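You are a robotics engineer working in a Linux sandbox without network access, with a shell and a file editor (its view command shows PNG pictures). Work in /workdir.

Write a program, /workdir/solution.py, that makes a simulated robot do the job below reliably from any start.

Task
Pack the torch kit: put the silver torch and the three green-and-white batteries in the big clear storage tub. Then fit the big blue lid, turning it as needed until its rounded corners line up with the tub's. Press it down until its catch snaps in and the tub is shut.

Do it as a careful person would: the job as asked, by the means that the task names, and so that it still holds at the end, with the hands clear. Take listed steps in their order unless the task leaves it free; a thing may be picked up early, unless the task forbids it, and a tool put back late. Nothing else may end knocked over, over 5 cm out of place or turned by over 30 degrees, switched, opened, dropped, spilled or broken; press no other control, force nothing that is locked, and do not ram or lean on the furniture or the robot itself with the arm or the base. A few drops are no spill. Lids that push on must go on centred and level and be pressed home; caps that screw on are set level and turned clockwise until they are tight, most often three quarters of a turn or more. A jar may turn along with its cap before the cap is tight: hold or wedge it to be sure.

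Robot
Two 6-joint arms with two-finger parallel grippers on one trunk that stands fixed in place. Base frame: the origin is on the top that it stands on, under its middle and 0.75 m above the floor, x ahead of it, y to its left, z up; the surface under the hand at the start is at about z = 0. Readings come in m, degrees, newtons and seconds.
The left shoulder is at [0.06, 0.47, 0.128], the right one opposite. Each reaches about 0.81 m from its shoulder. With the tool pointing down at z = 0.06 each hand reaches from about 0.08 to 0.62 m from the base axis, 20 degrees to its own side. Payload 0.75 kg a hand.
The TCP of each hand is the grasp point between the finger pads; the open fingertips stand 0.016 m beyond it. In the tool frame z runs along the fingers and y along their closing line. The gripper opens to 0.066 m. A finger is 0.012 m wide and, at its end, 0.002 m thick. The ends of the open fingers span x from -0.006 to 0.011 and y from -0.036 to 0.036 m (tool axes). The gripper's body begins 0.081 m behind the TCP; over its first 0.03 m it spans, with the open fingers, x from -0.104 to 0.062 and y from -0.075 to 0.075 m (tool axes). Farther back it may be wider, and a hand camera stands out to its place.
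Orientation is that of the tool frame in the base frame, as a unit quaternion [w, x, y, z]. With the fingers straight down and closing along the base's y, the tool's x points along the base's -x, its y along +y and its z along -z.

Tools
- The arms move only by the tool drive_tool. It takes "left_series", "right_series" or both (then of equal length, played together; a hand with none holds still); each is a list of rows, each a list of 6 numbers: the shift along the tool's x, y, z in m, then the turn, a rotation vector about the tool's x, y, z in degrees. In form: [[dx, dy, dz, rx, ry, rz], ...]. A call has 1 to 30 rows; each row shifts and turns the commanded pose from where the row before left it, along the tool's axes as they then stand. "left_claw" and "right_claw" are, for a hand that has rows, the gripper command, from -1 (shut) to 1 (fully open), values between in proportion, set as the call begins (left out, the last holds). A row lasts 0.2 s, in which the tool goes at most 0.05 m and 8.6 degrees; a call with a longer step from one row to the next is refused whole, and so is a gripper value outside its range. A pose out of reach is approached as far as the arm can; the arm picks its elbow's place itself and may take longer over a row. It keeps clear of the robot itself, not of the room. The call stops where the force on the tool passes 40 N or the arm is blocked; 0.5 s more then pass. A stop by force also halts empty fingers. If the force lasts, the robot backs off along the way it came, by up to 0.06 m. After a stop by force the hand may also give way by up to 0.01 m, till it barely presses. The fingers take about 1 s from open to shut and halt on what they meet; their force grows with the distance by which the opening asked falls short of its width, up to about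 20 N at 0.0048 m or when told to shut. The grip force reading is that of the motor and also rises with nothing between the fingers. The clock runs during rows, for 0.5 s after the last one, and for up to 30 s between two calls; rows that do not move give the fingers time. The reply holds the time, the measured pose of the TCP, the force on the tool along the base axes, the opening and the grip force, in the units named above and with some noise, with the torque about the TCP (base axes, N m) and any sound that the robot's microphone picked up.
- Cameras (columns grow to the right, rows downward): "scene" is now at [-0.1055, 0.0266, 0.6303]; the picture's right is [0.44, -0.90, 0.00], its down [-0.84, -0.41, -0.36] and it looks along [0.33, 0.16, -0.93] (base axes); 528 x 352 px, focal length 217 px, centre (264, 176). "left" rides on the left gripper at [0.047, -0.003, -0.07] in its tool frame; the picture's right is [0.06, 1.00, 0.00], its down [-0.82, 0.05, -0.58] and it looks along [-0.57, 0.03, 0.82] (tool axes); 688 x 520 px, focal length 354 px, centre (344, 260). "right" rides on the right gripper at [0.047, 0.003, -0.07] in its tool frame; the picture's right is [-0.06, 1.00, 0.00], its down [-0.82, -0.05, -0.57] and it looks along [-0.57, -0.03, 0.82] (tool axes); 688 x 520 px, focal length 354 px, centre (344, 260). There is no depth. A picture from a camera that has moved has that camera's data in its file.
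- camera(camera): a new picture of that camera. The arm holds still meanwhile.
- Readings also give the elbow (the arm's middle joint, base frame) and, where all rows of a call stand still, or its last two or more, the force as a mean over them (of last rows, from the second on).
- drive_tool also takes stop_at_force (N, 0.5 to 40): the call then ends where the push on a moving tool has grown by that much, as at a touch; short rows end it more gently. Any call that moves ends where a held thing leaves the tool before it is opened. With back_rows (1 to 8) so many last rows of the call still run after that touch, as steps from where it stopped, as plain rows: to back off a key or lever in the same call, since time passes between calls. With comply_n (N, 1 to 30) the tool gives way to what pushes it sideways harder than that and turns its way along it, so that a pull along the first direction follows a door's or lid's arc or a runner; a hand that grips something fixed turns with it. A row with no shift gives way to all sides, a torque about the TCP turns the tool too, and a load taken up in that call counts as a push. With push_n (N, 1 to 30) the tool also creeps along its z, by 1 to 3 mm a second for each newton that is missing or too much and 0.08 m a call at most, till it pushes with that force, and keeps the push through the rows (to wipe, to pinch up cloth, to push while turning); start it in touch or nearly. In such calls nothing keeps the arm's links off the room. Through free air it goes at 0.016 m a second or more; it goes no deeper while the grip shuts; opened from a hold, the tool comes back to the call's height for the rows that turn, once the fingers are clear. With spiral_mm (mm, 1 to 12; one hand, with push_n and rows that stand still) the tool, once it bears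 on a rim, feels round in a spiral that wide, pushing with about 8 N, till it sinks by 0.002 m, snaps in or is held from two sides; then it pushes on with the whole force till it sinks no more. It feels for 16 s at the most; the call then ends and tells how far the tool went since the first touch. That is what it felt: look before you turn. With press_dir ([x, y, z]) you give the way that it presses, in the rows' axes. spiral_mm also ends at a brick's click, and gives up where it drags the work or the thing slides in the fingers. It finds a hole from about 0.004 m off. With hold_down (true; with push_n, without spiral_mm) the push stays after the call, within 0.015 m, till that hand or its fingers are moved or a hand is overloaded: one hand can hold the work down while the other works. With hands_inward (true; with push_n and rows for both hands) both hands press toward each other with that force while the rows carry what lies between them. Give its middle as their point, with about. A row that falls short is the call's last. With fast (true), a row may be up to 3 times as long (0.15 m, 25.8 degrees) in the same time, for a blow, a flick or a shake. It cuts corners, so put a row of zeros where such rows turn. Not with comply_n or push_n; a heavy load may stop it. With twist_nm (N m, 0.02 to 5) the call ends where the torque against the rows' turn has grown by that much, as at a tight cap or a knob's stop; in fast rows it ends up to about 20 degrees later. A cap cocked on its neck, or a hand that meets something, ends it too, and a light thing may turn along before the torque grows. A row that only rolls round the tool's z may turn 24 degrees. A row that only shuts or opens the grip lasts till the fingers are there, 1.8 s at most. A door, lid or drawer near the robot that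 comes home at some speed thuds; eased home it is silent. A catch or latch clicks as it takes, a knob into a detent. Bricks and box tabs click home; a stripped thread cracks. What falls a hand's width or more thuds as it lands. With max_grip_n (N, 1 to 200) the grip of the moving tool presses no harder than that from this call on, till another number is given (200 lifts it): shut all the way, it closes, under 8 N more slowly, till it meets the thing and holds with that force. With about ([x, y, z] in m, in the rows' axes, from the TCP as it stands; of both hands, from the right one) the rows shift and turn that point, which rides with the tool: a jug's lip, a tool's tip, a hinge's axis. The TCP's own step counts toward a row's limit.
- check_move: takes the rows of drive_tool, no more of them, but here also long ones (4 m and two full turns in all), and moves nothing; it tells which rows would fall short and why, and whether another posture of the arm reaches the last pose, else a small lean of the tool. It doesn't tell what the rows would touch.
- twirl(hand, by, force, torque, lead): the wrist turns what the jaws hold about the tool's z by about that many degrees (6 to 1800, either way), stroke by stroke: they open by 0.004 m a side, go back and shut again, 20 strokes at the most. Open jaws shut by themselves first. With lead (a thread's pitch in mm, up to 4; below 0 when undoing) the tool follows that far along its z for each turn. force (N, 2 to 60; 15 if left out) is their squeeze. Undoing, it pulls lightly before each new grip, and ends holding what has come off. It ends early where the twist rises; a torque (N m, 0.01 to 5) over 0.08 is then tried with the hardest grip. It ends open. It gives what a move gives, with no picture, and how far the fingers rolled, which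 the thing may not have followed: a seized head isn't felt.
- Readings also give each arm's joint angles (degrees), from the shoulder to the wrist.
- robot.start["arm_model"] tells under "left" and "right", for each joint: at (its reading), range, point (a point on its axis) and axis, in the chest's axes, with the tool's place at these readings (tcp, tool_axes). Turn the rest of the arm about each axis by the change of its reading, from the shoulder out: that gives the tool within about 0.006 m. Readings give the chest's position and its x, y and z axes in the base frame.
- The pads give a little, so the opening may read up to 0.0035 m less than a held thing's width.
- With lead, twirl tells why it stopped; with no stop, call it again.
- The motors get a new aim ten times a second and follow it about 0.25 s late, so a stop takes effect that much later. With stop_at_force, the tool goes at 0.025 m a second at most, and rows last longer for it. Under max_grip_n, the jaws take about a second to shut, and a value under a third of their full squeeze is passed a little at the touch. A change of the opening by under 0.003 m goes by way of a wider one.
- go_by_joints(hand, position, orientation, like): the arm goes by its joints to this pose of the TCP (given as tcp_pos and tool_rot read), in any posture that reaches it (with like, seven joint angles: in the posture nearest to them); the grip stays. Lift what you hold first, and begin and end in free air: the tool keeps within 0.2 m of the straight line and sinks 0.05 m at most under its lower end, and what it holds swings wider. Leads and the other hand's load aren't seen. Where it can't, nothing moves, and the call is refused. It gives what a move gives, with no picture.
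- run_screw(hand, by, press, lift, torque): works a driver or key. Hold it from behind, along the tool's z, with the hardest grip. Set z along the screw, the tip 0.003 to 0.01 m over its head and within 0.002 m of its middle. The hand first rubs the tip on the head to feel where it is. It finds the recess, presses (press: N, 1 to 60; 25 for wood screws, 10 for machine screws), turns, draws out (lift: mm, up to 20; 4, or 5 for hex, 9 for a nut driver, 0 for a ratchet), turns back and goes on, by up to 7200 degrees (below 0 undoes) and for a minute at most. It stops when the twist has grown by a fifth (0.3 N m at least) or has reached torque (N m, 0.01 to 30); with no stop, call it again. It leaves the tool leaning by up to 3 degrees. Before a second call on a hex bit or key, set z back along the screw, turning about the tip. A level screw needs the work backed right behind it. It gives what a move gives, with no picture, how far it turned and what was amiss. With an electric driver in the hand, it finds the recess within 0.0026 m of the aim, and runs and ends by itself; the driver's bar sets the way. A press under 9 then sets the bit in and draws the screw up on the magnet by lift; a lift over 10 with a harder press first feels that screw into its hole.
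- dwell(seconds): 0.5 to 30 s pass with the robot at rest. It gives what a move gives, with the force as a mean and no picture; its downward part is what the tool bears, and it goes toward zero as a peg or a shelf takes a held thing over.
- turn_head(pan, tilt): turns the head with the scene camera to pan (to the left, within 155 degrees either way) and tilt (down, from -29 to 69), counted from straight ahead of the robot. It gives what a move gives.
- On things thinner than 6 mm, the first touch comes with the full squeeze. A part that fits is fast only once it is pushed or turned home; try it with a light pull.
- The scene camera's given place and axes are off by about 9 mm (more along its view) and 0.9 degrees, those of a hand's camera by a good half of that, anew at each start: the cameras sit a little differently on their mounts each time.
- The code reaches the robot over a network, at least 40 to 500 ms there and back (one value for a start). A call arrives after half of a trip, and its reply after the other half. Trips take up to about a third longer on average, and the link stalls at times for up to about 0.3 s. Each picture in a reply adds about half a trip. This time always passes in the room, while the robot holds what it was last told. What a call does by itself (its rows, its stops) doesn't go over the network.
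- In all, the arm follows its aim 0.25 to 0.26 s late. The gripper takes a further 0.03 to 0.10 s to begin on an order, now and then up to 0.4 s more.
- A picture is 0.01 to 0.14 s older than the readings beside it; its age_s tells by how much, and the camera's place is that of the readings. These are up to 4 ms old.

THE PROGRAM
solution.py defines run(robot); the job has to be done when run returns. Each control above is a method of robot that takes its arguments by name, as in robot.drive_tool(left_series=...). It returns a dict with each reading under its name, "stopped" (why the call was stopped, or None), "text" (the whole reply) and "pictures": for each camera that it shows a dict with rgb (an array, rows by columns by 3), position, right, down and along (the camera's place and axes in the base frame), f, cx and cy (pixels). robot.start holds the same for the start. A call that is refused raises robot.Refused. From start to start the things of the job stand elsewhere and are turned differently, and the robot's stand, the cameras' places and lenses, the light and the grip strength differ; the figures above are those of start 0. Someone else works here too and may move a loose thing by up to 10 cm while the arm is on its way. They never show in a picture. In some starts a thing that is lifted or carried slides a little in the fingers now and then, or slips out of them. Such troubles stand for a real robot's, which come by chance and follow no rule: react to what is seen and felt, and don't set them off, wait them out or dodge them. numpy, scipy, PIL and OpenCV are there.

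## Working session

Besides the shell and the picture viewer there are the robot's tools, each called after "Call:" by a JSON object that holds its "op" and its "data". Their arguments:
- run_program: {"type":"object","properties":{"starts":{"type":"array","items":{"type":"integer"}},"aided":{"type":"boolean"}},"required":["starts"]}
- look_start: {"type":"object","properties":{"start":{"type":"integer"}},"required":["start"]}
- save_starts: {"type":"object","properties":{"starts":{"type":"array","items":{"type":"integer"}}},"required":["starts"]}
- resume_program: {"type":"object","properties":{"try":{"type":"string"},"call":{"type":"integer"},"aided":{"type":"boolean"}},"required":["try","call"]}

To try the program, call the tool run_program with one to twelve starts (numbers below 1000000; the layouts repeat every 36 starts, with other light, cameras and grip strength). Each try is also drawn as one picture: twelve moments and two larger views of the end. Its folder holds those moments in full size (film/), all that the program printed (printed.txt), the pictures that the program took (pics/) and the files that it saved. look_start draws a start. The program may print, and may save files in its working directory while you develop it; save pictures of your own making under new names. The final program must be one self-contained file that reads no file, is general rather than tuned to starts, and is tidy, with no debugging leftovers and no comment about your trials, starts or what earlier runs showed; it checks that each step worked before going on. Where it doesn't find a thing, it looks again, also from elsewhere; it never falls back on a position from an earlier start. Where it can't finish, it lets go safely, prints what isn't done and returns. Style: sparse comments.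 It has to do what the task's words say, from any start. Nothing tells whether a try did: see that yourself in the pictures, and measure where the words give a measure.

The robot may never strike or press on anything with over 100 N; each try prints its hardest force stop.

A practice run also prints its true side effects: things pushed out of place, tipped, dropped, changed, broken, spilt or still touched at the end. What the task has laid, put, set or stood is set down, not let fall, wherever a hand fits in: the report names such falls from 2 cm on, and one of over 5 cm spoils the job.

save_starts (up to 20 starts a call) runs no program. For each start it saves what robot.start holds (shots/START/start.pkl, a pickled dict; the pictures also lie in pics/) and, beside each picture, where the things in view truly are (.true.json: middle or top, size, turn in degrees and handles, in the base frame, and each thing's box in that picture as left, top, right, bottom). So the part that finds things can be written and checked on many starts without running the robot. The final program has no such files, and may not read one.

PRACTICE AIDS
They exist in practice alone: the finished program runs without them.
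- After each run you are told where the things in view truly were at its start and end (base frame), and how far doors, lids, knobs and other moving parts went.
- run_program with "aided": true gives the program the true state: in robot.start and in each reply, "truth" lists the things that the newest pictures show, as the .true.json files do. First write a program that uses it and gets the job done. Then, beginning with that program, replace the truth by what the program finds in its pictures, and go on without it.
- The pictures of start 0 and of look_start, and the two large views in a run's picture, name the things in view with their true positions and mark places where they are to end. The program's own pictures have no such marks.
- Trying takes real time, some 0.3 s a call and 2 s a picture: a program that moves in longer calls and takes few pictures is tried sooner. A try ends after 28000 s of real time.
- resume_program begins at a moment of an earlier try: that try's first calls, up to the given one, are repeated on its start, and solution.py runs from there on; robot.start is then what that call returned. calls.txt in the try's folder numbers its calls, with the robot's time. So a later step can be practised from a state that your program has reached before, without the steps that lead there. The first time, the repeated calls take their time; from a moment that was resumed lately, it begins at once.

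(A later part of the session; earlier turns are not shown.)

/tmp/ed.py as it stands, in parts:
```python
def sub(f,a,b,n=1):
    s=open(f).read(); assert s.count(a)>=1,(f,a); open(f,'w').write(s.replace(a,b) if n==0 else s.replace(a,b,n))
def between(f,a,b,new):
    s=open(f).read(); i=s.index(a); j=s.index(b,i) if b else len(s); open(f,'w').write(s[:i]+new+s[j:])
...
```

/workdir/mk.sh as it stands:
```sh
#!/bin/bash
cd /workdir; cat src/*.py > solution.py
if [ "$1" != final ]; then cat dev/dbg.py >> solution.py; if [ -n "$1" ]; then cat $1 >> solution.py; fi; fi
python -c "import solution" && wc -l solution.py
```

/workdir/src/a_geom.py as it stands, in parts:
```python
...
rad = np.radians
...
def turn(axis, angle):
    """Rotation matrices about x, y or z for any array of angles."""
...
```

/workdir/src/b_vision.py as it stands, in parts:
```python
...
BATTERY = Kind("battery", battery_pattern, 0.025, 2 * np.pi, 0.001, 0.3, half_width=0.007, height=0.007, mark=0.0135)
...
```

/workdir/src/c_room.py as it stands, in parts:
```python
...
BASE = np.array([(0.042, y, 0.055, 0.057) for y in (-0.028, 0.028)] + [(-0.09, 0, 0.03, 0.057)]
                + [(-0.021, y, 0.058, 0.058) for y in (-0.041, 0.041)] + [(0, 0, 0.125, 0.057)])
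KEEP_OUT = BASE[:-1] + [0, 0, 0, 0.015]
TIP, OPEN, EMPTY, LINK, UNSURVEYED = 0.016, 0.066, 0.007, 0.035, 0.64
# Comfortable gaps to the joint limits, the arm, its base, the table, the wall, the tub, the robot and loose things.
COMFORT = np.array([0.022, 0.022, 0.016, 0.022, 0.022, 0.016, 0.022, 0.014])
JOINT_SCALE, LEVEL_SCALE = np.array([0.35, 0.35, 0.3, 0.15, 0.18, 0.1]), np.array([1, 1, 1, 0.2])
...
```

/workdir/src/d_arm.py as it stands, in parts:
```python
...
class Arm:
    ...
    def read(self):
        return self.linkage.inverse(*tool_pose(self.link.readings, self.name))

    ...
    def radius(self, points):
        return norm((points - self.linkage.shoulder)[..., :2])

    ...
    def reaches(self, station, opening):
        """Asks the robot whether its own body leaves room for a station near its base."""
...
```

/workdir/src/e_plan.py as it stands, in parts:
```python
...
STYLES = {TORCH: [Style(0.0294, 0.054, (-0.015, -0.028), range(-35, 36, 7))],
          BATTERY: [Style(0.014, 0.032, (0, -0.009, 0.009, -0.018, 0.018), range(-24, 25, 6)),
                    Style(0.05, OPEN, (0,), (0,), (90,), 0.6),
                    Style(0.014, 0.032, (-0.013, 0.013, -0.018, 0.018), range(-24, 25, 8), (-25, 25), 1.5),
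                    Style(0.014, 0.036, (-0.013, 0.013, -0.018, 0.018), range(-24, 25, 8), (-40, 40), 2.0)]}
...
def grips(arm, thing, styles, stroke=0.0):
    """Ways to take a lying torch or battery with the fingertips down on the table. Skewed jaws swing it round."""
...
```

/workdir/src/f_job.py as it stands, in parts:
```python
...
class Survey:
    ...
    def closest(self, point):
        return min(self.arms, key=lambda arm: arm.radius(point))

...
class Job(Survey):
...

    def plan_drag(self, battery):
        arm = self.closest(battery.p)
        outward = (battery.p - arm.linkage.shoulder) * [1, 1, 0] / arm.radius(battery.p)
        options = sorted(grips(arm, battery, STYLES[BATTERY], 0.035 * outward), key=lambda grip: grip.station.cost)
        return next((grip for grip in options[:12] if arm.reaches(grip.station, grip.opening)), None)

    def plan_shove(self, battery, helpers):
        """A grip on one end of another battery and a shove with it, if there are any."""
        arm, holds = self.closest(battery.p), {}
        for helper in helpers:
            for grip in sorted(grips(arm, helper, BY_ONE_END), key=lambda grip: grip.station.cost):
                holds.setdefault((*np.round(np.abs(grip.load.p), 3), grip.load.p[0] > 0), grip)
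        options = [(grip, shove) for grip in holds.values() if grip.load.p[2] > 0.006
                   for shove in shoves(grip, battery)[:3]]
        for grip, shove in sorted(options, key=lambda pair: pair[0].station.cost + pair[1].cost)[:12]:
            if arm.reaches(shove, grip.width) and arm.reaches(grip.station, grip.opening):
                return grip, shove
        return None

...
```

```bash
cd /workdir; sed -n 318,332p src/f_job.py; cat dev/dbg.py; cat dev/why.py; cat dev/ck.py; cat /tmp/ed.py; python dev/lay.py
```

```text
    # ---- packing

    def destination(self, grip):
        """A place in the tub, or else one on the table from which the other arm can go on."""
        room, arm, thing = self.room, grip.station.arm, grip.thing
        floor = room.tub.p + TUB_FLOOR * UP
        span, lifts = (0.014, (0.2, 0.17, 0.135)) if thing.kind is TORCH else (0.066, (0.145, 0.13))
        found = places(grip, floor, span, lifts)[:1]
        if not found and thing.kind is TORCH:
            found = places(grip, floor, span, lifts, ignore=self.packed())[:1]
        heir = self.closest(room.tub.p)
        if not (found and found[0].cost < 3.5) and heir is not arm and heir.radius(thing.p) > 0.58:
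            between = np.array([0.17, room.tub.p[1] + 0.14 * np.sign(thing.p[1] - room.tub.p[1]), 0])
            found += [place for place in places(grip, between, 0.08, [0.07], heir)


# ---- diagnostics (development only)
import pickle as _pk, time as _tm, functools as _ft
np.set_printoptions(precision=1, suppress=True, linewidth=220)
_G={'truth':{},'t0':_tm.time(),'pics':[],'moved':{}}
def _tr(name): return [t for t in _G.get('last',[]) if t['name']==name and (name!='battery' or t['centre'][1]>-0.5)]
_NM={'torch':'torch','battery':'battery','tub':'clear storage tub','lid':'blue tub lid'}
def _err(th):
    c=_tr(_NM[th.kind.name])
    if not c: return 'no truth'
    t=min(c,key=lambda t:norm(np.array(t['centre'][:2])-th.p[:2]))
    dz=t['centre'][2]-{'tub':.054,'lid':.007,'torch':.004,'battery':0}[th.kind.name]
    return '%s at %s err %s yaw %.1f sc %.2f'%(th.kind.name,(th.p*1e3).round(),(th.p-[*t['centre'][:2],dz])*1e3,np.degrees(wrap(yaw_of(th.r)-rad(t['yaw']),min(th.kind.period,np.pi))),th.score)
_print=print
def _say(*a):
    with open('log.txt','a') as _f: _print('[%4d #%d]'%(_G['link'].readings['time_s'],_G.get('n',0)),*a,file=_f)
def print(*a): _say(*a); _print(*a)
_call=Link.call
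def _c(self,control,**kw):
    _G['link']=self; _G['n']=_G.get('n',0)+1
    r=_call(self,control,**kw)
    if r.get('truth'): _G['last']=r['truth']
    if 'heard' in r['text']: _say([l for l in r['text'].split('\n') if 'heard' in l])
    if r.get('stopped') and ('as much' not in r['stopped'] or _G.get('verbose')): _say('STOP',r['stopped'][:200])
    if control=='camera': _G['pics'].append(dict(n=_G['n'],cam=kw['camera'],data=r['pictures'][kw['camera']],truth=r.get('truth'),errors={e.name:e.error.copy() for e in [_G['job'].head]+[a.eye for a in _G['job'].arms]}))
    return r
Link.call=_c
def _wrap(cls,name,after=None,before=None):
    f=getattr(cls,name)
    def g(self,*a,**k):
        if before: before(self,*a,**k)
        r=f(self,*a,**k)
        if after: after(self,r,*a,**k)
        return r
    setattr(cls,name,g)
def _desc(st): r=st.r; return '%s c%.1f lean %d roll %d'%(st.arm.name+' elbow %d'%np.degrees(st.entry[2]),st.cost,np.degrees(np.arccos(-r[2,2])),np.degrees(np.arcsin(abs(r[2,1]))))
_wrap(Survey,'__init__',lambda s,r,*a:_G.update(job=s))
_wrap(Survey,'get_bearings',lambda s,r:(_say('bearings',_err(s.room.tub),'wall %.3f'%s.room.wall,[(len(c),(c[:,:2].mean(0)*1e3).round()) for c in s.room.clutter],'resid',np.array([norm(t.seen.p-t.landmark.p)*1e3 for t in s.sightings]),[(np.degrees(a.eye.error[:6]),a.eye.error[6:9]*1e3) for a in s.arms]),_ckpt('bearings')))
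_wrap(Survey,'find',lambda s,r,k:_say('find',_err(r)))
_wrap(Survey,'find_kit',lambda s,r:_say('kit',[_err(t) for t in s.loose()]))
_wrap(Survey,'examine',lambda s,r,t,p,*a:_say(' see',p.eye.name[0],_err(t),'el %d'%np.degrees(np.arcsin((p.position-t.p)[2]/norm(p.position-t.p)))),lambda s,t,p,*a:_G.update(z0=p.position[2]))
_wrap(Survey,'check_tub',lambda s,r,*a,**k:r and _say(' tub moved %.1f'%(r*1e3),_err(s.room.tub)))
_wrap(Survey,'take_stock',lambda s,r,*a:_say(' stock hidden',len(r),[_err(t) for t in s.packed()]))
_wrap(Job,'plan_shove',lambda s,r,*a:_say(' shove',r and (_desc(r[0].station),_desc(r[1]),(r[1].p*1e3).round(),(r[1].stroke*1e3).round())))
_wrap(Survey,'locate_lid',lambda s,r:_say('locate',_err(s.room.lid),'tilt %.0f'%np.degrees(np.arccos(s.room.lid.r[2,2])),_tr(_NM['lid'])))
_wrap(Job,'reference',lambda s,r,o,e:_say(' reference',(r.p-s.room.tub.p)*1e3,np.degrees(rotvec(r.r@s.room.tub.r.T)),r.score))
_wrap(Job,'plan_move',lambda s,r,t:r and _say(' grip',_desc(r[0].station),'w',r[0].width,r[0].opening,'place',_desc(r[1]),r[1].p*1e3))
_wrap(Job,'take',lambda s,r,g:_say(' took w %.4f'%g.station.arm.width,'from-plan',(s.taken_from.p-g.thing.p)*1e3,_err(g.station.arm.held)))
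_wrap(Job,'land',lambda s,r,arm,p,R:_say(' laid pos-plan',(arm.pose[0]-p)*1e3,'lean %d'%np.degrees(np.arccos(-arm.pose[1][2,2])),'F',arm.link.readings[arm.name+'_ft_force']))
_wrap(Job,'plan_drag',lambda s,r,*a:_say(' drag?',r and (_desc(r.station),r.opening)))
_wrap(Job,'drag',lambda s,r,b,g:_say(' dragged'))
_wrap(Job,'sight_held',lambda s,r,arm,P:len(P)>1 and _say(' held',_err(arm.held),'tilt %.0f'%np.degrees(np.arccos(arm.held.r[2,2])),'true',[t['tilt'] for t in _tr(_NM['lid'])],'w %.4f'%arm.width))
_wrap(Job,'recover',None,lambda s:_say('recover'))
_wrap(Job,'pack',None,lambda s:_ckpt('pack'))
_wrap(Job,'shut',None,lambda s:_ckpt('shut'))
_wrap(Job,'plan_lid',lambda s,r,c:_say(' pinch',_desc(r[0].station),(r[0].station.p-r[0].thing.p)*1e3,'seat',_desc(r[1]),(r[1].p-s.room.tub.p)*1e3))
_mf=misfit
def misfit(tub,lid,h):
    a,b=_tr(_NM['lid']),_tr(_NM['tub']); g=over(tub,lid,0); tw=np.degrees(rotvec(lid.r@g.r.T)); r=_mf(tub,lid,h)
    out='seen %s tw %s sc %d/%d'%((lid.p-g.p)*1e3,tw,lid.score,tub.score)
    if a and b: out+=' TRUE %s yaw %.0f tilt %s'%((np.array(a[0]['centre'])-[*b[0]['centre'][:2],0.007])*1e3,wrap(a[0]['yaw']-b[0]['yaw'],90),a[0]['tilt'])
    _say(' misfit',h,np.array(r)*1e3,out); return r
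_wrap(Arm,'press',lambda s,r,f:_say(' press',f,s.pose[0]*1e3,s.link.readings[s.name+'_ft_force']))
def _ckpt(tag):
    j=_G['job']; tubs=list(dict.fromkeys(e.landmark for e in j.sightings)); d=lambda t:t and (t.kind.name,t.p,t.r,t.score)
    _G.setdefault('ckpt',[]).append(dict(tag=tag,n=_G['n'],errors={e.name:e.error.copy() for e in [j.head]+[a.eye for a in j.arms]},tub=d(j.room.tub),lid=d(j.room.lid),things=[d(t) for t in j.room.things],clutter=j.room.clutter,wall=j.room.wall,aims=[a.aim for a in j.arms],facing=j.facing,tubs=[d(t) for t in tubs],sightings=[(e.picture.n,d(e.seen),e.seen.information,tubs.index(e.landmark)) for e in j.sightings]))
    _G.setdefault('cal',{}).update({e.picture.n:dict(cam=e.picture.eye.name,data=e.picture.data) for e in j.sightings})
_wrap(Picture,'__init__',lambda s,r,e,d:s.__dict__.update(n=len(_G.setdefault('made',[])),data=d) or _G['made'].append(0))
_ag=agreement
def agreement(p,t):
    r=_ag(p,t); _say(' agreement %.2f'%r); return r
_G['plays']=[]
_play=Arm.play
def _p(self,aims,opening=None,**o):
    rec=dict(n=_G.get('n',0)+1,arm=self.name,aims=np.array(aims),before=self.read,aim=self.aim,o=o,opening=opening,err=self.eye.error.copy()); _G['plays'].append(rec)
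    try: return _play(self,aims,opening,**o)
    finally: rec.update(after=self.read,F=self.link.readings[self.name+'_ft_force'],w=self.width,t=self.link.readings['time_s'],stopped=self.link.readings['stopped'])
Arm.play=_p
_drive=Arm.drive
def _d(self,path,**o):
    try: return _drive(self,path,**o)
    except Trouble as t:
        r=_G['plays'][-1]; _say('drive trouble',t,'aim',np.degrees(r['aims'][-1]),'read',np.degrees(r['after']),'rows',len(r['aims'])-1,'pos',self.pose[0]*1e3); raise
Arm.drive=_d
_rec=Job.recover
def _r(self):
    _G['setbacks']=_G.get('setbacks',0)+1
    if _G['setbacks']>_G.get('most',7): raise SystemExit('too many setbacks')
    return _rec(self)
Job.recover=_r
def _resume(robot,run,n):
    import types,glob
    C=_pk.load(open(glob.glob('/workdir/runs/%s/ckpt.pkl'%run)[0],'rb')); now=robot.start
    job=Job(types.SimpleNamespace(start=C['start'])); job.link.robot=robot; _G['start']=C['start']; _G['n']=n
    c=[c for c in C['ckpt'] if c['n']<=n][-1]
    if 'time_s' in now: job.link.readings=now
    else: job.link.call('dwell',seconds=0.5)
    _G['link']=job.link
    mk=lambda d:d and Thing({k.name:k for k in (TUB,LID,TORCH,BATTERY)}[d[0]],*d[1:])
    for e in [job.head]+[a.eye for a in job.arms]: e.error=c['errors'][e.name]
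    for a,aim in zip(job.arms,c['aims']): a.margin=0.02; a.aim=aim if c['n']==n else a.read
    r=job.room; r.tub,r.lid,r.things,r.clutter,r.wall=mk(c['tub']),mk(c['lid']),[mk(t) for t in c['things']],c['clutter'],c['wall']
    tubs=[mk(t) for t in c.get('tubs',[])]; eyes={e.name:e for e in [job.head]+[a.eye for a in job.arms]}
    for i,seen,info,k in c.get('sightings',[]):
        pic=Picture(eyes[C['cal'][i]['cam']],C['cal'][i]['data']); t=mk(seen); t.information=info; job.sightings.append(Sighting(pic,t,tubs[k]))
    return job
_run=run
def run(robot):
    _G['start']=robot.start
    try: RESUME(robot) if 'RESUME' in globals() else _run(robot)
    except SystemExit as e: print(e)
    finally:
        import resource; _say('end','rss %d MB cpu %d s'%(resource.getrusage(0).ru_maxrss/1024,resource.getrusage(0).ru_utime))
        _pk.dump(dict(pics=_G['pics'],plays=_G['plays'],start=_G['start']),open('dbg.pkl','wb'))
        _pk.dump(dict(ckpt=_G.get('ckpt'),start=_G['start'],cal=_G.get('cal')),open('ckpt.pkl','wb'))
exec(open('dev/ck.py').read().split("if __name__=='__main__':")[0])
run,n,x,y=sys.argv[1].split(':'); job=from_ckpt(run,int(n)); L=job.arms[0]; room=job.room; P=np.array([float(x),float(y),7])/1e3
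th=min(room.things,key=lambda t:norm(t.p-P)); th.p=P; print('yaw %d'%np.degrees(yaw_of(th.r)),[(t.kind.name,(t.p*1e3).round(),round(np.degrees(yaw_of(t.r)))) for t in room.things],[(c[:,:2].mean(0)*1e3).round() for c in room.clutter], np.degrees(L.eye.error[:6]))
REC=[]
_st=Arm.stations
def st(self,p,r,lead,cost,opening,load=None,ignore=(),keep=120,stroke=0.0):
    lead,stroke=np.broadcast_to(lead,p.shape),np.broadcast_to(stroke,p.shape)
    q=self.linkage.inverse(p,r); G=room.gaps(self,q,opening,load,ignore,True)
    for i in np.argsort(-G.min(1))[:150]:
        sh=np.vstack([np.linspace(0,w,5) for w in (lead[i],stroke[i])]); g=room.gaps(self,self.linkage.inverse(p[i]+sh,r[i]),opening,load,ignore,True)
        REC.append((g.min(),G[i],g[:5].min(0),g[5:].min(0),cost[i],p[i],r[i],stroke[i],opening,load))
    return _st(self,p,r,lead,cost,opening,load,ignore,keep,stroke)
def report(k=6):
    for m,g0,g1,g2,cost,p,r,s,o,load in sorted(REC,key=lambda t:-t[0])[:k]:
        print('  %.1f at[%s] lead[%s] stroke[%s] c%.1f p%s z%s roll %d o%.0f s%s'%(m*1e3,gp(g0),gp(g1),gp(g2),cost,(p*1e3).round(),(r[:,2]*100).round(),np.degrees(np.arcsin(r[2,1])),o*1e3,(s*1e3).round()))
    REC.clear()
helpers=[t for t in job.loose() if t.kind is BATTERY and t is not th]; holds={}
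for h in helpers:
    for g in sorted(grips(L,h,BY_ONE_END),key=lambda g:g.station.cost): holds.setdefault((*np.round(np.abs(g.load.p),3),g.load.p[0]>0),g)
print('holds',[((g.load.p*1e3).round(),round(g.station.cost,1)) for g in holds.values()])
Arm.stations=st
print('drag'); job.plan_drag(th); report()
print('shove')
for g in holds.values():
    if g.load.p[2]>0.006: shoves(g,th)
report(10)
exec(open('dev/off.py').read().split("if __name__")[0])
import types
def from_ckpt(run,n):
    C=pickle.load(open('runs/%s/ckpt.pkl'%run,'rb')); job=Job(types.SimpleNamespace(start=dict(C['start'])))
    c=[c for c in C['ckpt'] if c['n']<=n][-1]
    mk=lambda d:d and Thing({k.name:k for k in (TUB,LID,TORCH,BATTERY)}[d[0]],*d[1:])
    for e in [job.head]+[a.eye for a in job.arms]: e.error=c['errors'][e.name]
    for a,aim in zip(job.arms,c['aims']): a.margin=0.02; setq(a,aim); a.reaches=lambda *a:True
    r=job.room; r.tub,r.lid,r.things,r.clutter,r.wall=mk(c['tub']),mk(c['lid']),[mk(t) for t in c['things']],c['clutter'],c['wall']
    return job
def gp(x): return ' '.join('%d'%v for v in (x*1e3).round().clip(-99,99))
if __name__=='__main__':
  for a in sys.argv[1:]:
    run,n,x,y=a.split(':'); job=from_ckpt(run,int(n)); L=job.arms[0]; room=job.room; P=np.array([float(x),float(y),7])/1e3
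    th=min(room.things,key=lambda t:norm(t.p-P)); th.p=P; print(a,'yaw %d'%np.degrees(yaw_of(th.r)))
    t0=time.time(); w=job.plan_shove(th,[t for t in job.loose() if t.kind is BATTERY and t is not th])
    if w:
        g,S=w; t=absolute(g.load,S.p,S.r); u=S.stroke/norm(S.stroke); sh=np.vstack([np.linspace(0,w,9) for w in (S.lead,S.stroke)])
        print('  shove',desc(g.station),desc(S),'skew %d'%np.degrees(np.arccos(min(1,abs(t.r[:,0]@th.r[:,0])))),(S.p*1e3).round(),(S.stroke*1e3).round(),gp(room.gaps(L,L.linkage.inverse(S.p+sh,S.r),g.width,g.load,[th,g.thing],True).min(0)),'%.0fs'%(time.time()-t0))
    g=job.plan_drag(th)
    if g: print('  grip',desc(g.station),g.opening,gp(room.gaps(L,L.linkage.inverse(g.station.p,g.station.r)[None],g.opening,None,[th],True)[0]))
def sub(f,a,b,n=1):
    s=open(f).read(); assert s.count(a)>=1,(f,a); open(f,'w').write(s.replace(a,b) if n==0 else s.replace(a,b,n))
def between(f,a,b,new):
    s=open(f).read(); i=s.index(a); j=s.index(b,i) if b else len(s); open(f,'w').write(s[:i]+new+s[j:])
A,B,c,d,e,f=['src/'+n for n in ('a_geom.py','b_vision.py','c_room.py','d_arm.py','e_plan.py','f_job.py')]; dbg='dev/dbg.py'
 0 247,  41, -93| L 173,-270, -90| T 141, 281,  89| B  58, 320,-109|225, 232, 167|156, 462, 139| E 223, 400 S 294, 570
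 1 191,  70, -90| L 191,-220, -90| T 231, 256, -16| B  47, 389,   8|309, 468, -41|184, 393,  54| E 241, 450 S 
 2 290,  69, -90| L 290,-221, -90| T 250, 295,-103| B 167, 317,-136|370, 333,-126|196, 455,-127|345,-588, -90|396,-598, -89|369,-635, -93| E 340, 449 S 294, 570
 3 290,-117, -90| L 290,-407, -90| T 239, 113,  95| B 168,  61,-150|295, 214, -78|252, 302,  87| E 340, 263 S 
 4 184,  20, -90| L 184,-270, -90| T 174, 220, -90| B  74, 186,-155|253, 333, -20| -1, 387, 116| E 234, 400 S 294, 570
 5 240,  62, -90| L  T 250, 284,  63| B  96, 374,  59|145, 337, -82|160, 449,  52|295,-588, -90|319,-635, -93|346,-598, -89| E 290, 442 S 244, 570
 6 290, -80, -90| L 290,-370, -90| T 231, 139,  47| B 108, 202, -67|271, 286, 160|170, 259, -30| E 340, 300 S 325, 570
 7 290, 141, -90| L 290,-149, -90| T 317, 338, 178| B 169, 376,-152|296, 456,-167|172, 544,  29| E  S 294, 620
 8 209,  23, -88| L  T 101, 228,  -2| B  41, 334, -16|318, 194, -35|237, 409, 114|295,-638, -90|319,-685, -93|346,-648, -89| E 290, 396 S 242, 518
 9 207,   8, 176| L 188,-270, -90| T 202, 192, -10| B  51, 336, -51|290, 338,-108|172, 355,-168|345,-588, -90|396,-598, -89|369,-635, -93| E 238, 400 S 294, 570
10 290,-116, -90| L 290,-406, -90| T 246,  54, 171| B 293, 260,-135|216, 132,-160|380, 178,  47| E 340, 264 S 
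11 223, 107, 180| L 290,-232, -90| T 190, 288, -15| B 140, 388,  37|341, 261,  -6|264, 434, -53| E 340, 438 S 
12 229,  50,   3| L  T 143, 242, -12| B  69, 345, -12|139, 343, -99|232, 360,   6|295,-638, -90|319,-685, -93|346,-648, -89| E 290, 449 S 238, 512
13 185,  20, -90| L 185,-270, -90| T 173, 197,  13| B  41, 272,  18|153, 427,  67|282, 308,-100| E 235, 400 S 294, 570
14 290, -57, -90| L 290,-347, -90| T 255, 118,   6| B 122, 157, -40|182, 262, 118|216, 337,  59| E 340, 323 S 294, 620
15 256, -30, -90| L 256,-320, -90| T 305, 153, 170| B 180, 214, -66|350, 277, 110|127, 258,-127| E 306, 350 S 294, 520
16 290, -63, -90| L 290,-353, -90| T 280, 137, -90| B 162, 295, 122|379, 180, -62|281, 347, 114| E 340, 317 S 294, 520
17 208,  30,  81| L 290,-264, -90| T 307, 222,  -7| B 186, 279,  40|366, 315, -91|239, 478,  97|345,-638, -90|396,-648, -89|369,-685, -93| E 340, 406 S 294, 520
18 290,  99, -90| L 290,-191, -90| T 249, 258,   2| B 127, 279,  59|221, 326, 126|160, 411, 169| E 340, 479 S 294, 570
19 229, -83,-178| L 290,-371, -90| T 206,  94,-173| B 296, 255, -82|374, 204, -56|133, 203,  23| E 340, 299 S 
20 244, -58, -99| L 290,-377, -90| T 336, 163,-160| B 133, 161,-117|274, 333,-113|267, 390,-176| E 340, 293 S 294, 570
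21 290, -56, -90| L 290,-346, -90| T 323, 157,-130| B 111, 188,   7|243, 360, 100|219, 421, -25|345,-588, -90|396,-598, -89|369,-635, -93| E 340, 324 S 294, 570
22 266, -79, -89| L 290,-345, -90| T 184, 116, 159| B 217, 237,  39|378, 272, 173|240, 385,  -7| E 340, 325 S 294, 570
23 211, -48, -98| L 290,-327, -90| T 250, 205,   2| B 193, 148,   9|371, 278,  -2|276, 310,-152|345,-588, -90|396,-598, -89|369,-635, -93| E 340, 343 S 325, 570
24 290,  32, -90| L 290,-258, -90| T 280, 232, -90| B 263, 441,-115|201, 248, -60|159, 415, 160| E  S 
25 282,  68, -95| L 290,-203, -90| T 312, 293,  -8| B 186, 500, -20|300, 380, 145|147, 410,  29| E  S 
26 230,  20, -90| L 230,-270, -90| T 220, 220, -90| B 156, 185,  93|346, 382,-120|226, 401,-173|345,-588, -90|396,-598, -89|369,-635, -93| E 280, 400 S 294, 570
27 290, -70, -90| L 290,-360, -90| T 312, 150,  70| B 198,  97, -88|266, 355,  45|221, 239, -72| E 340, 310 S 294, 520
28 290, -45, -90| L 290,-335, -90| T 151, 146, 171| B 274, 370,-141|381, 244,  40|312, 425,  21|345,-588, -90|396,-598, -89|369,-635, -93| E 340, 335 S 294, 570
29 302, -59,  91| L 290,-328, -90| T 314, 108,   1| B 216, 236, 118|343, 215, 156|132, 210, 130| E 340, 342 S 
30 266,  62,  88| L 247,-270, -90| T 149, 225,   2| B 210, 445, 176|329, 297, -66|106, 358,  18|345,-588, -90|396,-598, -89|369,-635, -93| E 297, 400 S 294, 570
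31 290, -65, -90| L 290,-355, -90| T 280, 135, -90| B 373, 257,  19|347, 155,-156|375, 320,  82| E 340, 315 S 294, 520
32 290,-101, -90| L 290,-391, -90| T 327,  94,-178| B 379, 169, 152|218, 163,  39|169, 310,-139| E 340, 279 S 
33 290,-139, -90| L 290,-429, -90| T 205,  44,  16| B 123, 229, -84|343, 156, 160|158, 158, 138| E 340, 241 S 
34 290,-163, -90| L 290,-453, -90| T 280,  37, -90| B 148, 127, -88|350, 121,  97|120, 245,  46| E 340, 217 S 294, 520
35 203,  20, -90| L 203,-270, -90| T 279, 219,  23| B 125, 225,  78|154, 421,  37| 81, 384, -94| E 253, 400 S 244, 570
```

```bash
cd /workdir; cat src/b_vision.py
```

```text
# ---------------------------------------------------------------- vision

class Eye:
    """A camera and its errors: six joint offsets of the arm that bears it, then the mount's shift and turn."""

    def __init__(self, name, start, linkage=None):
        self.name, self.linkage = name, linkage
        self.error = np.zeros(12)
        self.spread = np.repeat([rad(2.0), 0.012, rad(1.0)], [6, 3, 3])
        if linkage:
            self.spread = np.repeat([rad(0.7), rad(2.0), 0.004, 0.008, rad(0.5)], [3, 3, 2, 1, 3])
            p, r = tool_pose(start, name)
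            position, axes = camera_pose(start["pictures"][name])
            self.mount = r.T @ (position - p), r.T @ axes

    def true_pose(self, position, axes, error):
        if self.linkage:
            r = axes @ self.mount[1].T
            p = position - r @ self.mount[0]
            p, r = self.linkage.forward(self.linkage.inverse(p, r) + error[:6])
            position, axes = p + r @ self.mount[0], r @ self.mount[1]
        return position + axes @ error[6:9], axes @ matrix(error[9:])


def tool_pose(reply, hand):
    w, x, y, z = reply[hand + "_tool_rot"]
    return np.array(reply[hand + "_tcp_pos"]), Rotation.from_quat([x, y, z, w]).as_matrix()


def camera_pose(data):
    return np.array(data["position"]), matrix(rotvec(np.array([data["right"], data["down"], data["along"]]).T))


def feature(method):
    """A map of how well each pixel fits a material. Only those of the latest pictures are kept."""
    return property(lru_cache(2)(method))


class Picture:
    def __init__(self, eye, data):
        self.eye, self.read = eye, camera_pose(data)
        self.f, self.centre = data["f"], np.array([data["cx"], data["cy"]]) - 0.5
        rgb = cv2.GaussianBlur(np.asarray(data["rgb"], np.float32), (0, 0), 0.7)
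        wood = (rgb[..., 2] < 0.5 * rgb[..., 1]) & (rgb[..., 0] > rgb[..., 1])
        if wood.mean() > 0.05:
            red, green, _ = np.median(rgb[wood], axis=0)
            rgb = rgb * np.clip([95 / red, 68 / green, 68 / green], 0.6, 1.6).astype(np.float32)
        self.rgb = rgb + 1
        self.r, self.g, self.b = np.moveaxis(self.rgb, -1, 0)
        self.place()

    def place(self):
        self.position, self.axes = self.eye.true_pose(*self.read, self.eye.error)

    def project(self, points):
        local = (points - self.position) @ self.axes
        return self.f * local[..., :2] / np.maximum(local[..., 2:], 1e-3) + self.centre

    def sample(self, image, pixels):
        pixels = np.clip(pixels, -9, 9999).astype(np.float32)
        return cv2.remap(image, pixels[..., 0], pixels[..., 1], cv2.INTER_LINEAR)

    def flatten(self, name, xs, ys, z):
        """A feature map seen from above, on the plane at height z; indexed by x, then y."""
        x, y = np.meshgrid(xs, ys, indexing="ij")
        return self.sample(getattr(self, name), self.project(np.stack([x, y, np.full_like(x, z)], -1)))

    @feature
    def wood(self):
        return ramp(self.b / self.g, 0.7, 0.5) * ramp(self.r / self.g, 1.1, 1.25) * (1 - self.orange)

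    @feature
    def orange(self):
        return ramp(self.r / (self.g + 3), 1.52, 1.66) * ramp(self.r, 35, 50)

    @feature
    def green(self):
        return ramp((self.g - np.maximum(self.r, self.b)) / (self.g + 15), 0.02, 0.18)

    @feature
    def white(self):
        return ramp(np.minimum(self.r, self.b), 45, 125)

    @feature
    def silver(self):
        return ramp(self.b / self.r, 0.5, 1.1) * ramp(self.r, 35, 60)

    @feature
    def blue(self):
        return ramp((self.b - self.r) / (self.r + self.g + self.b + 20), 0.2, 0.36) * ramp(self.b / self.g, 1.1, 1.35)

    @feature
    def ridge(self):
        return ramp(self.brighter(2 * round(self.f / 90) + 1), 3, 25)

    @feature
    def gleam(self):
        return ramp(self.brighter(int(self.f / 6)), 5, 50)

    def brighter(self, size):
        return cv2.morphologyEx(self.b.copy(), cv2.MORPH_TOPHAT, np.ones((size, size), np.uint8))


def contrast(distance, band, surround=1.0, side=True):
    """Weights that favour the inside of an outline (distance below 0) and disfavour a band around it."""
    inside = ramp(distance, 0.001, -0.001)
    around = (1 - inside) * ramp(distance, band + 0.001, band - 0.001) * side
    return inside / inside.sum() - surround * around / around.sum()


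def tub_pattern(u, v):
    rim, _, floor, inner = (np.abs(girth(u, v) - half) for half, _ in TUB_RINGS)
    return [("ridge", 0.102, contrast(rim - 0.005, 0.012, 0.5)),
            ("ridge", 0.0035, contrast(np.minimum(floor, inner) - 0.004, 0.01, 0.5))]


def lid_pattern(u, v):
    return [("blue", 0.007, contrast(girth(u, v) - LID_RINGS[0][0], 0.025))]


def torch_radius(u):
    return np.interp(u, [0.022, 0.047], [0.0147, 0.022])


def torch_pattern(u, v, name="silver"):
    distance = np.maximum(np.abs(v) - torch_radius(u), np.abs(u) - 0.084)
    return [(name, 0.019, contrast(distance, 0.012, side=side)) for side in (v > 0, v < 0)]


def battery_pattern(u, v):
    def part(middle, half):
        return contrast(np.maximum(np.abs(v) - 0.0072, np.abs(u - middle) - half), 0.005, 0.7)
    return [("green", 0.007, part(0.0135, 0.011)), ("white", 0.007, part(-0.0115, 0.014))]


def rim_points(picture, p, r, reach):
    """Points of the tub's rings, and where the picture shows the bright line of each."""
    model = np.array([ring(*size) for size in TUB_RINGS]) @ r.T + p
    pixels = picture.project(model)
    normals = outward(pixels)
    lines = picture.project(np.array([ring(*size, 500) for size in TUB_RINGS]) @ r.T + p)
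    apart = np.array([cKDTree(np.delete(lines, k, 0).reshape(-1, 2)).query(pixels[k])[0] for k in range(4)])
    model, pixels, normals = (a[apart > picture.f / 65] for a in (model, pixels, normals))
    steps, colours = profiles(picture, pixels, normals, reach)
    light = colours[..., 2]
    middle, before, after = light[:, 12:-12], light[:, :-24], light[:, 24:]
    strength = 2 * middle - light[:, 2:-22] - light[:, 22:-2] - 6 * (steps / reach) ** 2
    seen = (middle - np.maximum(before, after) > 3) & (colours[:, 12:-12, 0] > 0.55 * middle)
    return strongest(model, pixels, normals, steps, strength, seen & (np.minimum(before, after) > 5))


def outline_points(picture, p, r, reach):
    """Points of the lid's silhouette, and where the blue ends in the picture."""
    model = np.array([ring(*size) for size in LID_RINGS]) @ r.T + p
    pixels = picture.project(model)
    normals = outward(pixels)[1]
    outer = (pixels * normals).sum(-1).argmax(0), np.arange(len(normals))
    steps, colours = profiles(picture, pixels[outer], normals, reach)
    blue = (colours[..., 2] - colours[..., 0]) / (colours.sum(-1) + 20)
    edge = (colours[..., 2] - 2.6 * colours[..., 0]) / (colours[..., 2] + 2.6 * colours[..., 0] + 250)
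    seen = (blue[:, :-24] > 0.28) & (blue[:, :-24] - blue[:, 24:] > 0.17) & (colours[:, 24:].sum(-1) > 75)
    return strongest(model[outer], pixels[outer], normals, steps, (edge[:, 9:-15] - edge[:, 15:-9]) * seen, seen)


def outward(pixels):
    along = np.roll(pixels, -1, -2) - np.roll(pixels, 1, -2)
    normals = along[..., ::-1] * [1, -1] / (norm(along)[..., None] + 1e-9)
    return normals * np.sign((normals * (pixels - pixels.mean(-2, keepdims=True))).sum())


def profiles(picture, pixels, normals, reach):
    steps = np.arange(-reach - 3, reach + 3.01, 0.25)
    across = pixels[:, None] + steps[:, None] * normals[:, None]
    along = normals[:, None, ::-1] * [1, -1]
    if not len(pixels):
        return steps[12:-12], np.zeros((0, len(steps), 3))
    colours = np.mean([picture.sample(picture.rgb, across + k * along) for k in (-1.5, 0, 1.5)], 0) - 1
    return steps[12:-12], ndimage.gaussian_filter1d(colours, 1.5, axis=1)


def strongest(model, pixels, normals, steps, strength, seen):
    best = strength.argmax(1)
    keep = seen[np.arange(len(best)), best] & (best > 0) & (best < len(steps) - 1)
    return model[keep], (pixels + steps[best, None] * normals)[keep], normals[keep]


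@dataclass(frozen=True)
class Kind:
    name: str
    pattern: Callable
    half_length: float
    period: float
    step: float
    least_score: float
    edges: Callable = None
    half_width: float = 0.0
    height: float = 0.0
    mark: float = 0.0


TUB = Kind("tub", tub_pattern, 0.14, np.pi / 2, 0.004, 0.2, rim_points)
LID = Kind("lid", lid_pattern, 0.15, np.pi / 2, 0.005, 0.5, outline_points)
TORCH = Kind("torch", torch_pattern, 0.084, 2 * np.pi, 0.002, 0.5, half_width=0.0147, height=0.018)
BATTERY = Kind("battery", battery_pattern, 0.025, 2 * np.pi, 0.001, 0.3, half_width=0.007, height=0.007, mark=0.0135)
SEEN_IN_TUB = {TORCH: replace(TORCH, pattern=partial(torch_pattern, name="gleam"), least_score=0.28),
               BATTERY: replace(BATTERY, least_score=0.4)}


@dataclass(eq=False)
class Thing:
    kind: Kind
    p: np.ndarray
    r: np.ndarray
    score: float = 0.0
    information: np.ndarray = None


def relative(thing, p, r):
    return replace(thing, p=r.T @ (thing.p - p), r=r.T @ thing.r)


def absolute(thing, p, r):
    return replace(thing, p=p + r @ thing.p, r=r @ thing.r)


def lying(thing):
    return Thing(thing.kind, np.array([*thing.p[:2], thing.kind.height]), turn("z", yaw_of(thing.r)), thing.score)


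def search(picture, kind, low, high, coarse=1, lift=0.0, strict=1.0):
    """All places between two corners where a kind of thing seems to lie, the likeliest first."""
    step = kind.step * coarse
    pad = int((1.15 * kind.half_length + 0.012) / step)
    xs, ys = (np.arange(a - pad * step, b + pad * step, step) for a, b in zip(low[:2], high[:2]))
    u, v = np.mgrid[-pad:pad + 1, -pad:pad + 1] * step
    maps = [picture.flatten(name, xs, ys, z + lift) for name, z, _ in kind.pattern(u, v)]
    yaws = np.arange(0, kind.period - 1e-6, rad(6 * coarse))
    scores = np.ones((len(yaws), len(xs), len(ys)), np.float32)
    for score, c, s in zip(scores, np.cos(yaws), np.sin(yaws)):
        for flat, (_, _, weights) in zip(maps, kind.pattern(c * u + s * v, c * v - s * u)):
            score *= np.maximum(cv2.filter2D(flat, -1, weights.astype(np.float32)), 0) ** (1 / len(maps))
    scores = scores[:, pad:-pad, pad:-pad]
    best = scores.max(0)
    peaks = np.argwhere((best == ndimage.maximum_filter(best, 9)) & (best > strict * kind.least_score))
    found = []
    for i, j in sorted(peaks, key=lambda at: -best[tuple(at)])[:12]:
        k = scores[:, i, j].argmax()
        a, b, c = scores[np.arange(k - 1, k + 2) % len(yaws), i, j]
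        yaw = yaws[k] + yaws[1] * (a - c) / (2 * (a - 2 * b + c) - 1e-9)
        found.append(Thing(kind, np.array([xs[i + pad], ys[j + pad], kind.height + lift]), turn("z", yaw), float(b)))
    return distinct(found)


def distinct(things):
    """Drops the weaker of two finds whose middles or marks coincide."""
    kept = []
    for thing in sorted(things, key=lambda thing: -thing.score):
        if all(norm(thing.p - other.p + u * (thing.r - other.r)[:, 0]) > 0.45 * thing.kind.half_length
               for other in kept for u in (0, thing.kind.mark)):
            kept.append(thing)
    return kept


def agreement(picture, thing):
    """How well the part of a thing that is in view matches where it is believed to lie."""
    u, v = np.mgrid[-0.1:0.1:0.001, -0.04:0.04:0.001]
    scores = []
    for name, z, weights in thing.kind.pattern(u, v):
        pixels = picture.project(np.stack([u, v, np.full_like(u, z - thing.kind.height)], -1) @ thing.r.T + thing.p)
        seen = ((pixels > 0) & (pixels < picture.rgb.shape[1::-1])).all(-1)
        values = picture.sample(getattr(picture, name), pixels)
        inside, around = (np.average(values, weights=seen * np.maximum(w, 0) + 1e-12) for w in (weights, -weights))
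        scores.append(inside - around)
    return min(scores)


def fit(thing, pictures, shift, tilt, reaches=(8, 5, 3, 2, 2), upright=False):
    """Refines the pose of the tub or lid on its edges; the score is the number of edge points that agree."""
    spread = np.repeat([shift, tilt], 3) * ([1, 1, 1e-3, 1e-3, 1e-3, 1] if upright else 1)
    p, r = thing.p, thing.r
    for reach in reaches:
        matches = [thing.kind.edges(picture, p, r, reach) for picture in pictures]
        models = [(points - p) @ r for points, _, _ in matches]
        for _ in range(3):
            misses, slopes = [], []
            for picture, model, (_, pixels, normals) in zip(pictures, models, matches):
                arms = model @ r.T
                seen = picture.project(p + arms)
                depth = (p + arms - picture.position) @ picture.axes[:, 2]
                lean = (normals * (seen - picture.centre)).sum(-1) / picture.f
                slope = np.column_stack([normals, -lean]) @ picture.axes.T * (picture.f / depth)[:, None]
                misses.append((normals * (seen - pixels)).sum(-1))
                slopes.append(np.hstack([slope, np.cross(arms, slope)]))
            miss, slope = np.concatenate(misses), np.vstack(slopes)
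            weight = 1 / (1 + (miss / (0.25 * reach)) ** 2) / (0.3 * reach) ** 2
            information = slope.T @ (weight[:, None] * slope)
            strayed = np.concatenate([p - thing.p, rotvec(r @ thing.r.T)])
            change = -np.linalg.solve(information + np.diag(spread ** -2.0),
                                      slope.T @ (weight * miss) + strayed / spread ** 2)
            p, r = p + change[:3], matrix(change[3:]) @ r
    return Thing(thing.kind, p, r, float((np.abs(miss) < 0.7).sum()), information)


def sight_tub(picture, guess, rng):
    """The tub's pose as one picture shows it, errors of the camera included. Its rings are easily mixed up."""
    starts = [guess] + search(picture, TUB, guess.p - 0.12, guess.p + 0.12, strict=0.4)[:2]
    best = max((fit(start, [picture], 0.02, rad(5), (10, 7, 5, 3, 2)) for start in starts), key=lambda t: t.score)
    for k in range(18):
        start, lean = best if k % 2 else starts[:2][-1], matrix(rng.normal(0, rad(3.5), 3))
        start = Thing(TUB, start.p + 0.05 * (UP - lean @ UP) + rng.normal(0, 0.005, 3), lean @ start.r)
        best = max(best, fit(start, [picture], 0.02, rad(5), (7, 5, 3, 2)), key=lambda t: t.score)
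    return fit(best, [picture], 0.02, rad(5), (3, 2, 2))


@dataclass
class Sighting:
    picture: Picture
    seen: Thing
    landmark: Thing

    @property
    def sound(self):
        return self.seen.kind is not TUB or self.seen.score > 0.42 * self.picture.f


def calibrate(sightings):
    """Finds the errors of cameras and arms, and the places of the landmarks, that make all sightings agree."""
    eyes = list(dict.fromkeys(each.picture.eye for each in sightings))
    marks = list(dict.fromkeys(each.landmark for each in sightings))
    spread, count = np.concatenate([eye.spread for eye in eyes] + [np.ones(3 * len(marks))]), 12 * len(eyes)
    first = np.concatenate([eye.error for eye in eyes] + [[*mark.p[:2], yaw_of(mark.r)] for mark in marks]) / spread
    noise = np.diag(np.repeat([0.0012, rad(0.3)], 3) ** 2)
    local = [relative(each.seen, each.picture.position, each.picture.axes) for each in sightings]
    whiten = [np.linalg.inv(np.linalg.cholesky(4 * np.linalg.inv(each.seen.information + np.eye(6)) + noise))
              for each in sightings]

    @cache
    def seen_with(index, error):
        picture = sightings[index].picture
        return absolute(local[index], *picture.eye.true_pose(*picture.read, np.array(error)))

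    def unpack(scaled):
        x = scaled * spread
        return dict(zip(eyes, x[:count].reshape(-1, 12))), dict(zip(marks, x[count:].reshape(-1, 3)))

    def misses(scaled):
        errors, places = unpack(scaled)
        out = [scaled[:count], (scaled - first)[count:]]
        for index, (each, weights) in enumerate(zip(sightings, whiten)):
            seen, (x, y, yaw) = seen_with(index, tuple(errors[each.picture.eye])), places[each.landmark]
            miss = weights @ [*seen.p - [x, y, seen.kind.height], -seen.r[1, 2], seen.r[0, 2],
                              wrap(yaw_of(seen.r) - yaw, seen.kind.period)]
            out.append(each.sound * miss / (1 + miss @ miss / 9) ** 0.3)
        return np.concatenate(out)

    errors, places = unpack(optimize.least_squares(misses, first, x_scale="jac", ftol=1e-5).x)
    for eye, error in errors.items():
        eye.error = error
    for mark, (x, y, yaw) in places.items():
        mark.p, mark.r = np.array([x, y, mark.kind.height]), turn("z", yaw)
    for each, seen in zip(sightings, local):
        each.picture.place()
        each.seen = absolute(seen, each.picture.position, each.picture.axes)


def sight(guess, pictures, upright=True):
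    """The tub or lid near where it was, or wherever it has been moved to from there."""
    kind, starts = guess.kind, [guess]
    for picture in pictures:
        starts += search(picture, kind, guess.p - 0.13, guess.p + 0.13, lift=guess.p[2])[:1]
    fits = [fit(start, pictures, 0.01, rad(3), (12, 8, 5, 3, 2, 2), upright) for start in starts]
    return max(fits, key=lambda thing: thing.score)


def tumbled(guesses, pictures, rng):
    """The lid near one of some guesses, however it is tilted."""
    def refined(start):
        return fit(start, pictures, 0.04, rad(20), (16, 12, 8, 5, 3, 2, 2))

    best = max(map(refined, guesses), key=lambda lid: lid.score)
    for k in range(40):
        start = best if k % 2 else guesses[k // 2 % len(guesses)]
        start = Thing(LID, start.p + rng.normal(0, 0.008, 3), matrix(rng.normal(0, rad(16), 3)) @ start.r)
        best = max(best, refined(start), key=lambda lid: lid.score)
    return best


def spot(picture, kind, centre, reach, lift=0.0):
    """Torches or batteries near a point."""
    found = []
    for rough in search(picture, kind, centre - reach, centre + reach, 2, lift, 0.8):
        found += search(picture, kind, rough.p - 8 * kind.step, rough.p + 8 * kind.step, 1, lift)[:1]
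    return distinct([on_axis(thing, picture) if kind.mark else thing for thing in found])


def on_axis(battery, picture):
    """The colours of a battery are seen on its upper side, which stands above its axis."""
    along, across, down = (battery.p - picture.position) @ battery.r
    slant = np.clip([along / np.hypot(across, down), across / -down, 0], -1.5, 1.5)
    return replace(battery, p=battery.p - battery.r @ (slant * [0.0066, 0.0029, 0]))


def wall_in(pictures):
    """The wall stands a little behind the far edge of the wood."""
    xs, ys = np.arange(0.7, 0.2, -0.002), np.arange(-0.55, 0.55, 0.01)
    wood = ndimage.binary_opening(np.max([p.flatten("wood", xs, ys, 0) for p in pictures], 0) > 0.5, np.ones((5, 2)))
    return np.percentile(xs[wood.argmax(0)][wood.any(0)], 70) + 0.027 if wood.any() else None


def clutter_in(picture, wall):
    """Spheres around things that are partly orange. A long streak on the table's plane is something tall."""
    xs, ys = np.arange(-0.1, 0.7, 0.003), np.arange(-0.9, 0.9, 0.003)
    cells = np.stack(np.meshgrid(xs, ys, indexing="ij"), -1)
    orange, white = (picture.flatten(name, xs, ys, 0.01) > 0.5 for name in ("orange", "white"))
    labels, count = ndimage.label(ndimage.binary_opening(orange))
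    clutter = []
    for blob in (labels == label for label in range(1, count + 1)):
        away = norm(cells[blob] - picture.position[:2])
        foot = cells[blob][away < away.min() + 0.05].mean(0)
        if blob.sum() < 25 or foot[0] > wall or abs(foot[1]) > 0.68:
            continue
        if blob.sum() > 300:
            clutter.append(np.array([[*foot, z, 0.045 + 0.02 * (z > 0.15)] for z in (0.03, 0.08, 0.13, 0.18)]))
        else:
            joined = ndimage.binary_dilation(blob | white, iterations=2) & (norm(cells - foot) < 0.05)
            blob = ndimage.binary_propagation(blob, mask=joined) & (blob | white)
            clutter.append(np.array([[*cell, 0.004, 0.009] for cell in [foot, *cells[::3, ::3][blob[::3, ::3]]]]))
    return clutter
```

```bash
cd /workdir; cat > /tmp/e1.py <<'EOF'
exec(open('/tmp/ed.py').read())
sub(c,"KEEP_OUT = BASE[:-1] + [0, 0, 0, 0.015]","KEEP_OUT = BASE[:-1] + [0, 0, 0, 0.009]")
sub(c,"COMFORT = np.array([0.022, 0.022, 0.016,","COMFORT = np.array([0.022, 0.022, 0.022,")
between(f,"    def plan_drag(self, battery):","    def plan_shove",'''    def plan_drag(self, battery):
        arm = self.closest(battery.p)
        outward = (battery.p - arm.linkage.shoulder) * [1, 1, 0] / arm.radius(battery.p)
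        for veer in rad([0, -35, 35]):
            options = grips(arm, battery, STYLES[BATTERY], 0.035 * turn("z", veer) @ outward)
            for grip in sorted(options, key=lambda grip: grip.station.cost)[:10]:
                if arm.reaches(grip.station, grip.opening):
                    return grip
        return None

''')
EOF
python /tmp/e1.py; ./mk.sh; time python dev/ck.py 028_start0:91:156:462 028_start1:106:47:389 028_start5:150:160:449 028_start35:90:81:384
```

```text
1964 solution.py
028_start0:91:156:462 yaw 138
  grip l c7.9 e116 l42 r 0 0.032 99 38 3 18 77 99 13 9
028_start1:106:47:389 yaw 9
  shove l c4.2 e129 l27 r 0 l c7.6 e124 l30 r12 skew 90 [ 95. 356.  19.] [-60. -25.   0.] 37 20 17 61 99 31 3 99 4s
028_start5:150:160:449 yaw 50
  shove l c2.4 e120 l21 r 0 l c6.3 e124 l21 r 0 skew 90 [212. 457.  17.] [-14. -29.   0.] 17 26 16 71 37 99 19 14 3s
  grip l c6.5 e123 l31 r24 0.036 99 34 5 55 71 99 13 28
028_start35:90:81:384 yaw -95
  shove l c0.5 e133 l14 r 0 l c3.2 e128 l14 r 0 skew 20 [ 64. 330.  17.] [65.  1.  0.] 99 38 16 88 99 43 17 39 12s
  grip l c5.3 e118 l42 r 6 0.032 99 38 2 18 99 72 14 34
real	0m36.038s
user	0m35.683s
sys	0m0.493s
```

```bash
cd /workdir; ls runs | tail -30; ls runs/028_start0 runs/028_start0/film; cat runs/028_start0/log.txt | cut -c1-220 | head -60
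```

```text
027_start1
027_start11
027_start13
027_start33
027_start35
027_start4
027_start5
028_start0
028_start1
028_start11
028_start13
028_start25
028_start35
028_start4
028_start5
029_start10
029_start14
029_start15
029_start17
029_start19
029_start22
029_start3
029_start30
029_start34
029_start48
029_start8
029_start9
030_start22
031_start22
032_start0
runs/028_start0:
calls.txt
ckpt.pkl
dbg.pkl
film
film.png
log.txt
pics
printed.txt
solution.py

runs/028_start0/film:
00_0s.png
01_13s.png
02_32s.png
03_63s.png
04_91s.png
05_129s.png
06_152s.png
07_166s.png
08_195s.png
09_250s.png
10_301s.png
11_359s.png
[   8 #4] find tub at [261.  34.   0.] err [13.6 -7.4  0. ] yaw 1.1 sc 181.00
[ 148 #44]  tub moved 1.3 tub at [248.  40.   0.] err [ 1.4 -1.2  0. ] yaw 0.6 sc 200.00
[ 152 #48] find lid at [ 176. -273.   -0.] err [ 2.8 -2.6 -0. ] yaw 0.9 sc 113.00
[ 154 #51] bearings tub at [248.  40.   0.] err [ 1.4 -1.2  0. ] yaw 0.6 sc 200.00 wall 0.431 [(19, array([219., 403.])), (37, array([318., 569.])), (16, array([224., 402.])), (4, array([311., 573.]))] resid [0.4 0.5 0.6
[ 154 #52] kit ['torch at [144. 286.  18.] err [3. 5. 0.] yaw -0.4 sc 0.73', 'battery at [229. 231.   7.] err [ 4. -1.  0.] yaw 1.3 sc 0.73', 'battery at [ 57. 322.   7.] err [-1.  2.  0.] yaw 2.9 sc 0.69', 'battery at [
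[ 162 #55]  see l torch at [146. 284.  18.] err [5. 3. 0.] yaw 0.0 sc 0.75 el 60
[ 162 #55]  grip left elbow 131 c0.2 lean 7 roll 0 w 0.0294 0.054 place left elbow 62 c0.5 lean 7 roll 0 [231.7  29.4  20.7]
[ 169 #58]  agreement 0.75
[ 186 #69]  took w 0.0263 from-plan [-0.4  0.3  1.9] torch at [146. 292.  66.] err [3.3 3.9 1.4] yaw -0.7 sc 0.75
[ 209 #81]  laid pos-plan [-2.3  3.9  4.1] lean 6 F [-4.2, 8.6, 2.3]
[ 221 #85]  see l battery at [155. 468.   7.] err [-1.  6.  0.] yaw -0.4 sc 0.59 el 49
[ 221 #85]  shove None
[ 221 #85] Setback: no way to move the battery
[ 221 #85] recover
[ 231 #91]  see l battery at [156. 468.   7.] err [0. 6. 0.] yaw -0.1 sc 0.58 el 51
[ 231 #91]  shove None
[ 231 #91] Setback: no way to move the battery
[ 231 #91] recover
[ 242 #97]  see l battery at [156. 467.   7.] err [0. 5. 0.] yaw -0.7 sc 0.59 el 55
[ 242 #97]  shove None
[ 242 #97] Setback: no way to move the battery
[ 242 #97] recover
[ 254 #103]  see l battery at [ 58. 322.   7.] err [0. 2. 0.] yaw 3.7 sc 0.61 el 52
[ 258 #105]  grip left elbow 128 c0.3 lean 14 roll 0 w 0.014 0.032 place left elbow 63 c0.4 lean 14 roll 3 [288.1   6.6  21.5]
[ 269 #108]  see l battery at [ 60. 321.   7.] err [1.8 0.8 0. ] yaw 0.8 sc 0.73 el 86
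[ 291 #121]  took w 0.0130 from-plan [ 0.2  1.1 -0.2] battery at [ 56. 313.  56.] err [ 2.9  1.8 -0.2] yaw -0.4 sc 0.61
[ 313 #132]  laid pos-plan [-0.4 -2.6  2.6] lean 14 F [-7.2, 12.7, 7.5]
[ 328 #137]  see l battery at [156. 467.   7.] err [ 0.  5. -0.] yaw -0.3 sc 0.59 el 54
[ 328 #137]  shove None
[ 328 #137] Setback: no way to move the battery
[ 328 #137] recover
[ 335 #142]  see l battery at [156. 467.   7.] err [0. 5. 0.] yaw -0.7 sc 0.59 el 55
[ 335 #142]  shove None
[ 335 #142] Setback: no way to move the battery
[ 335 #142] recover
[ 343 #147]  see l battery at [156. 467.   7.] err [0. 5. 0.] yaw -0.7 sc 0.59 el 56
[ 343 #147]  shove None
[ 343 #147] Setback: no way to move the battery
[ 343 #147] recover
[ 351 #152]  see l battery at [156. 466.   7.] err [ 0.  4. -0.] yaw -0.8 sc 0.60 el 58
[ 351 #152]  shove None
[ 351 #152] Setback: no way to move the battery
[ 351 #152] recover
[ 359 #157]  see l battery at [155. 468.   7.] err [-1.  6.  0.] yaw -0.2 sc 0.58 el 50
[ 359 #157]  shove None
[ 359 #157] Setback: no way to move the battery
[ 359 #157] too many setbacks
[ 359 #157] end
```

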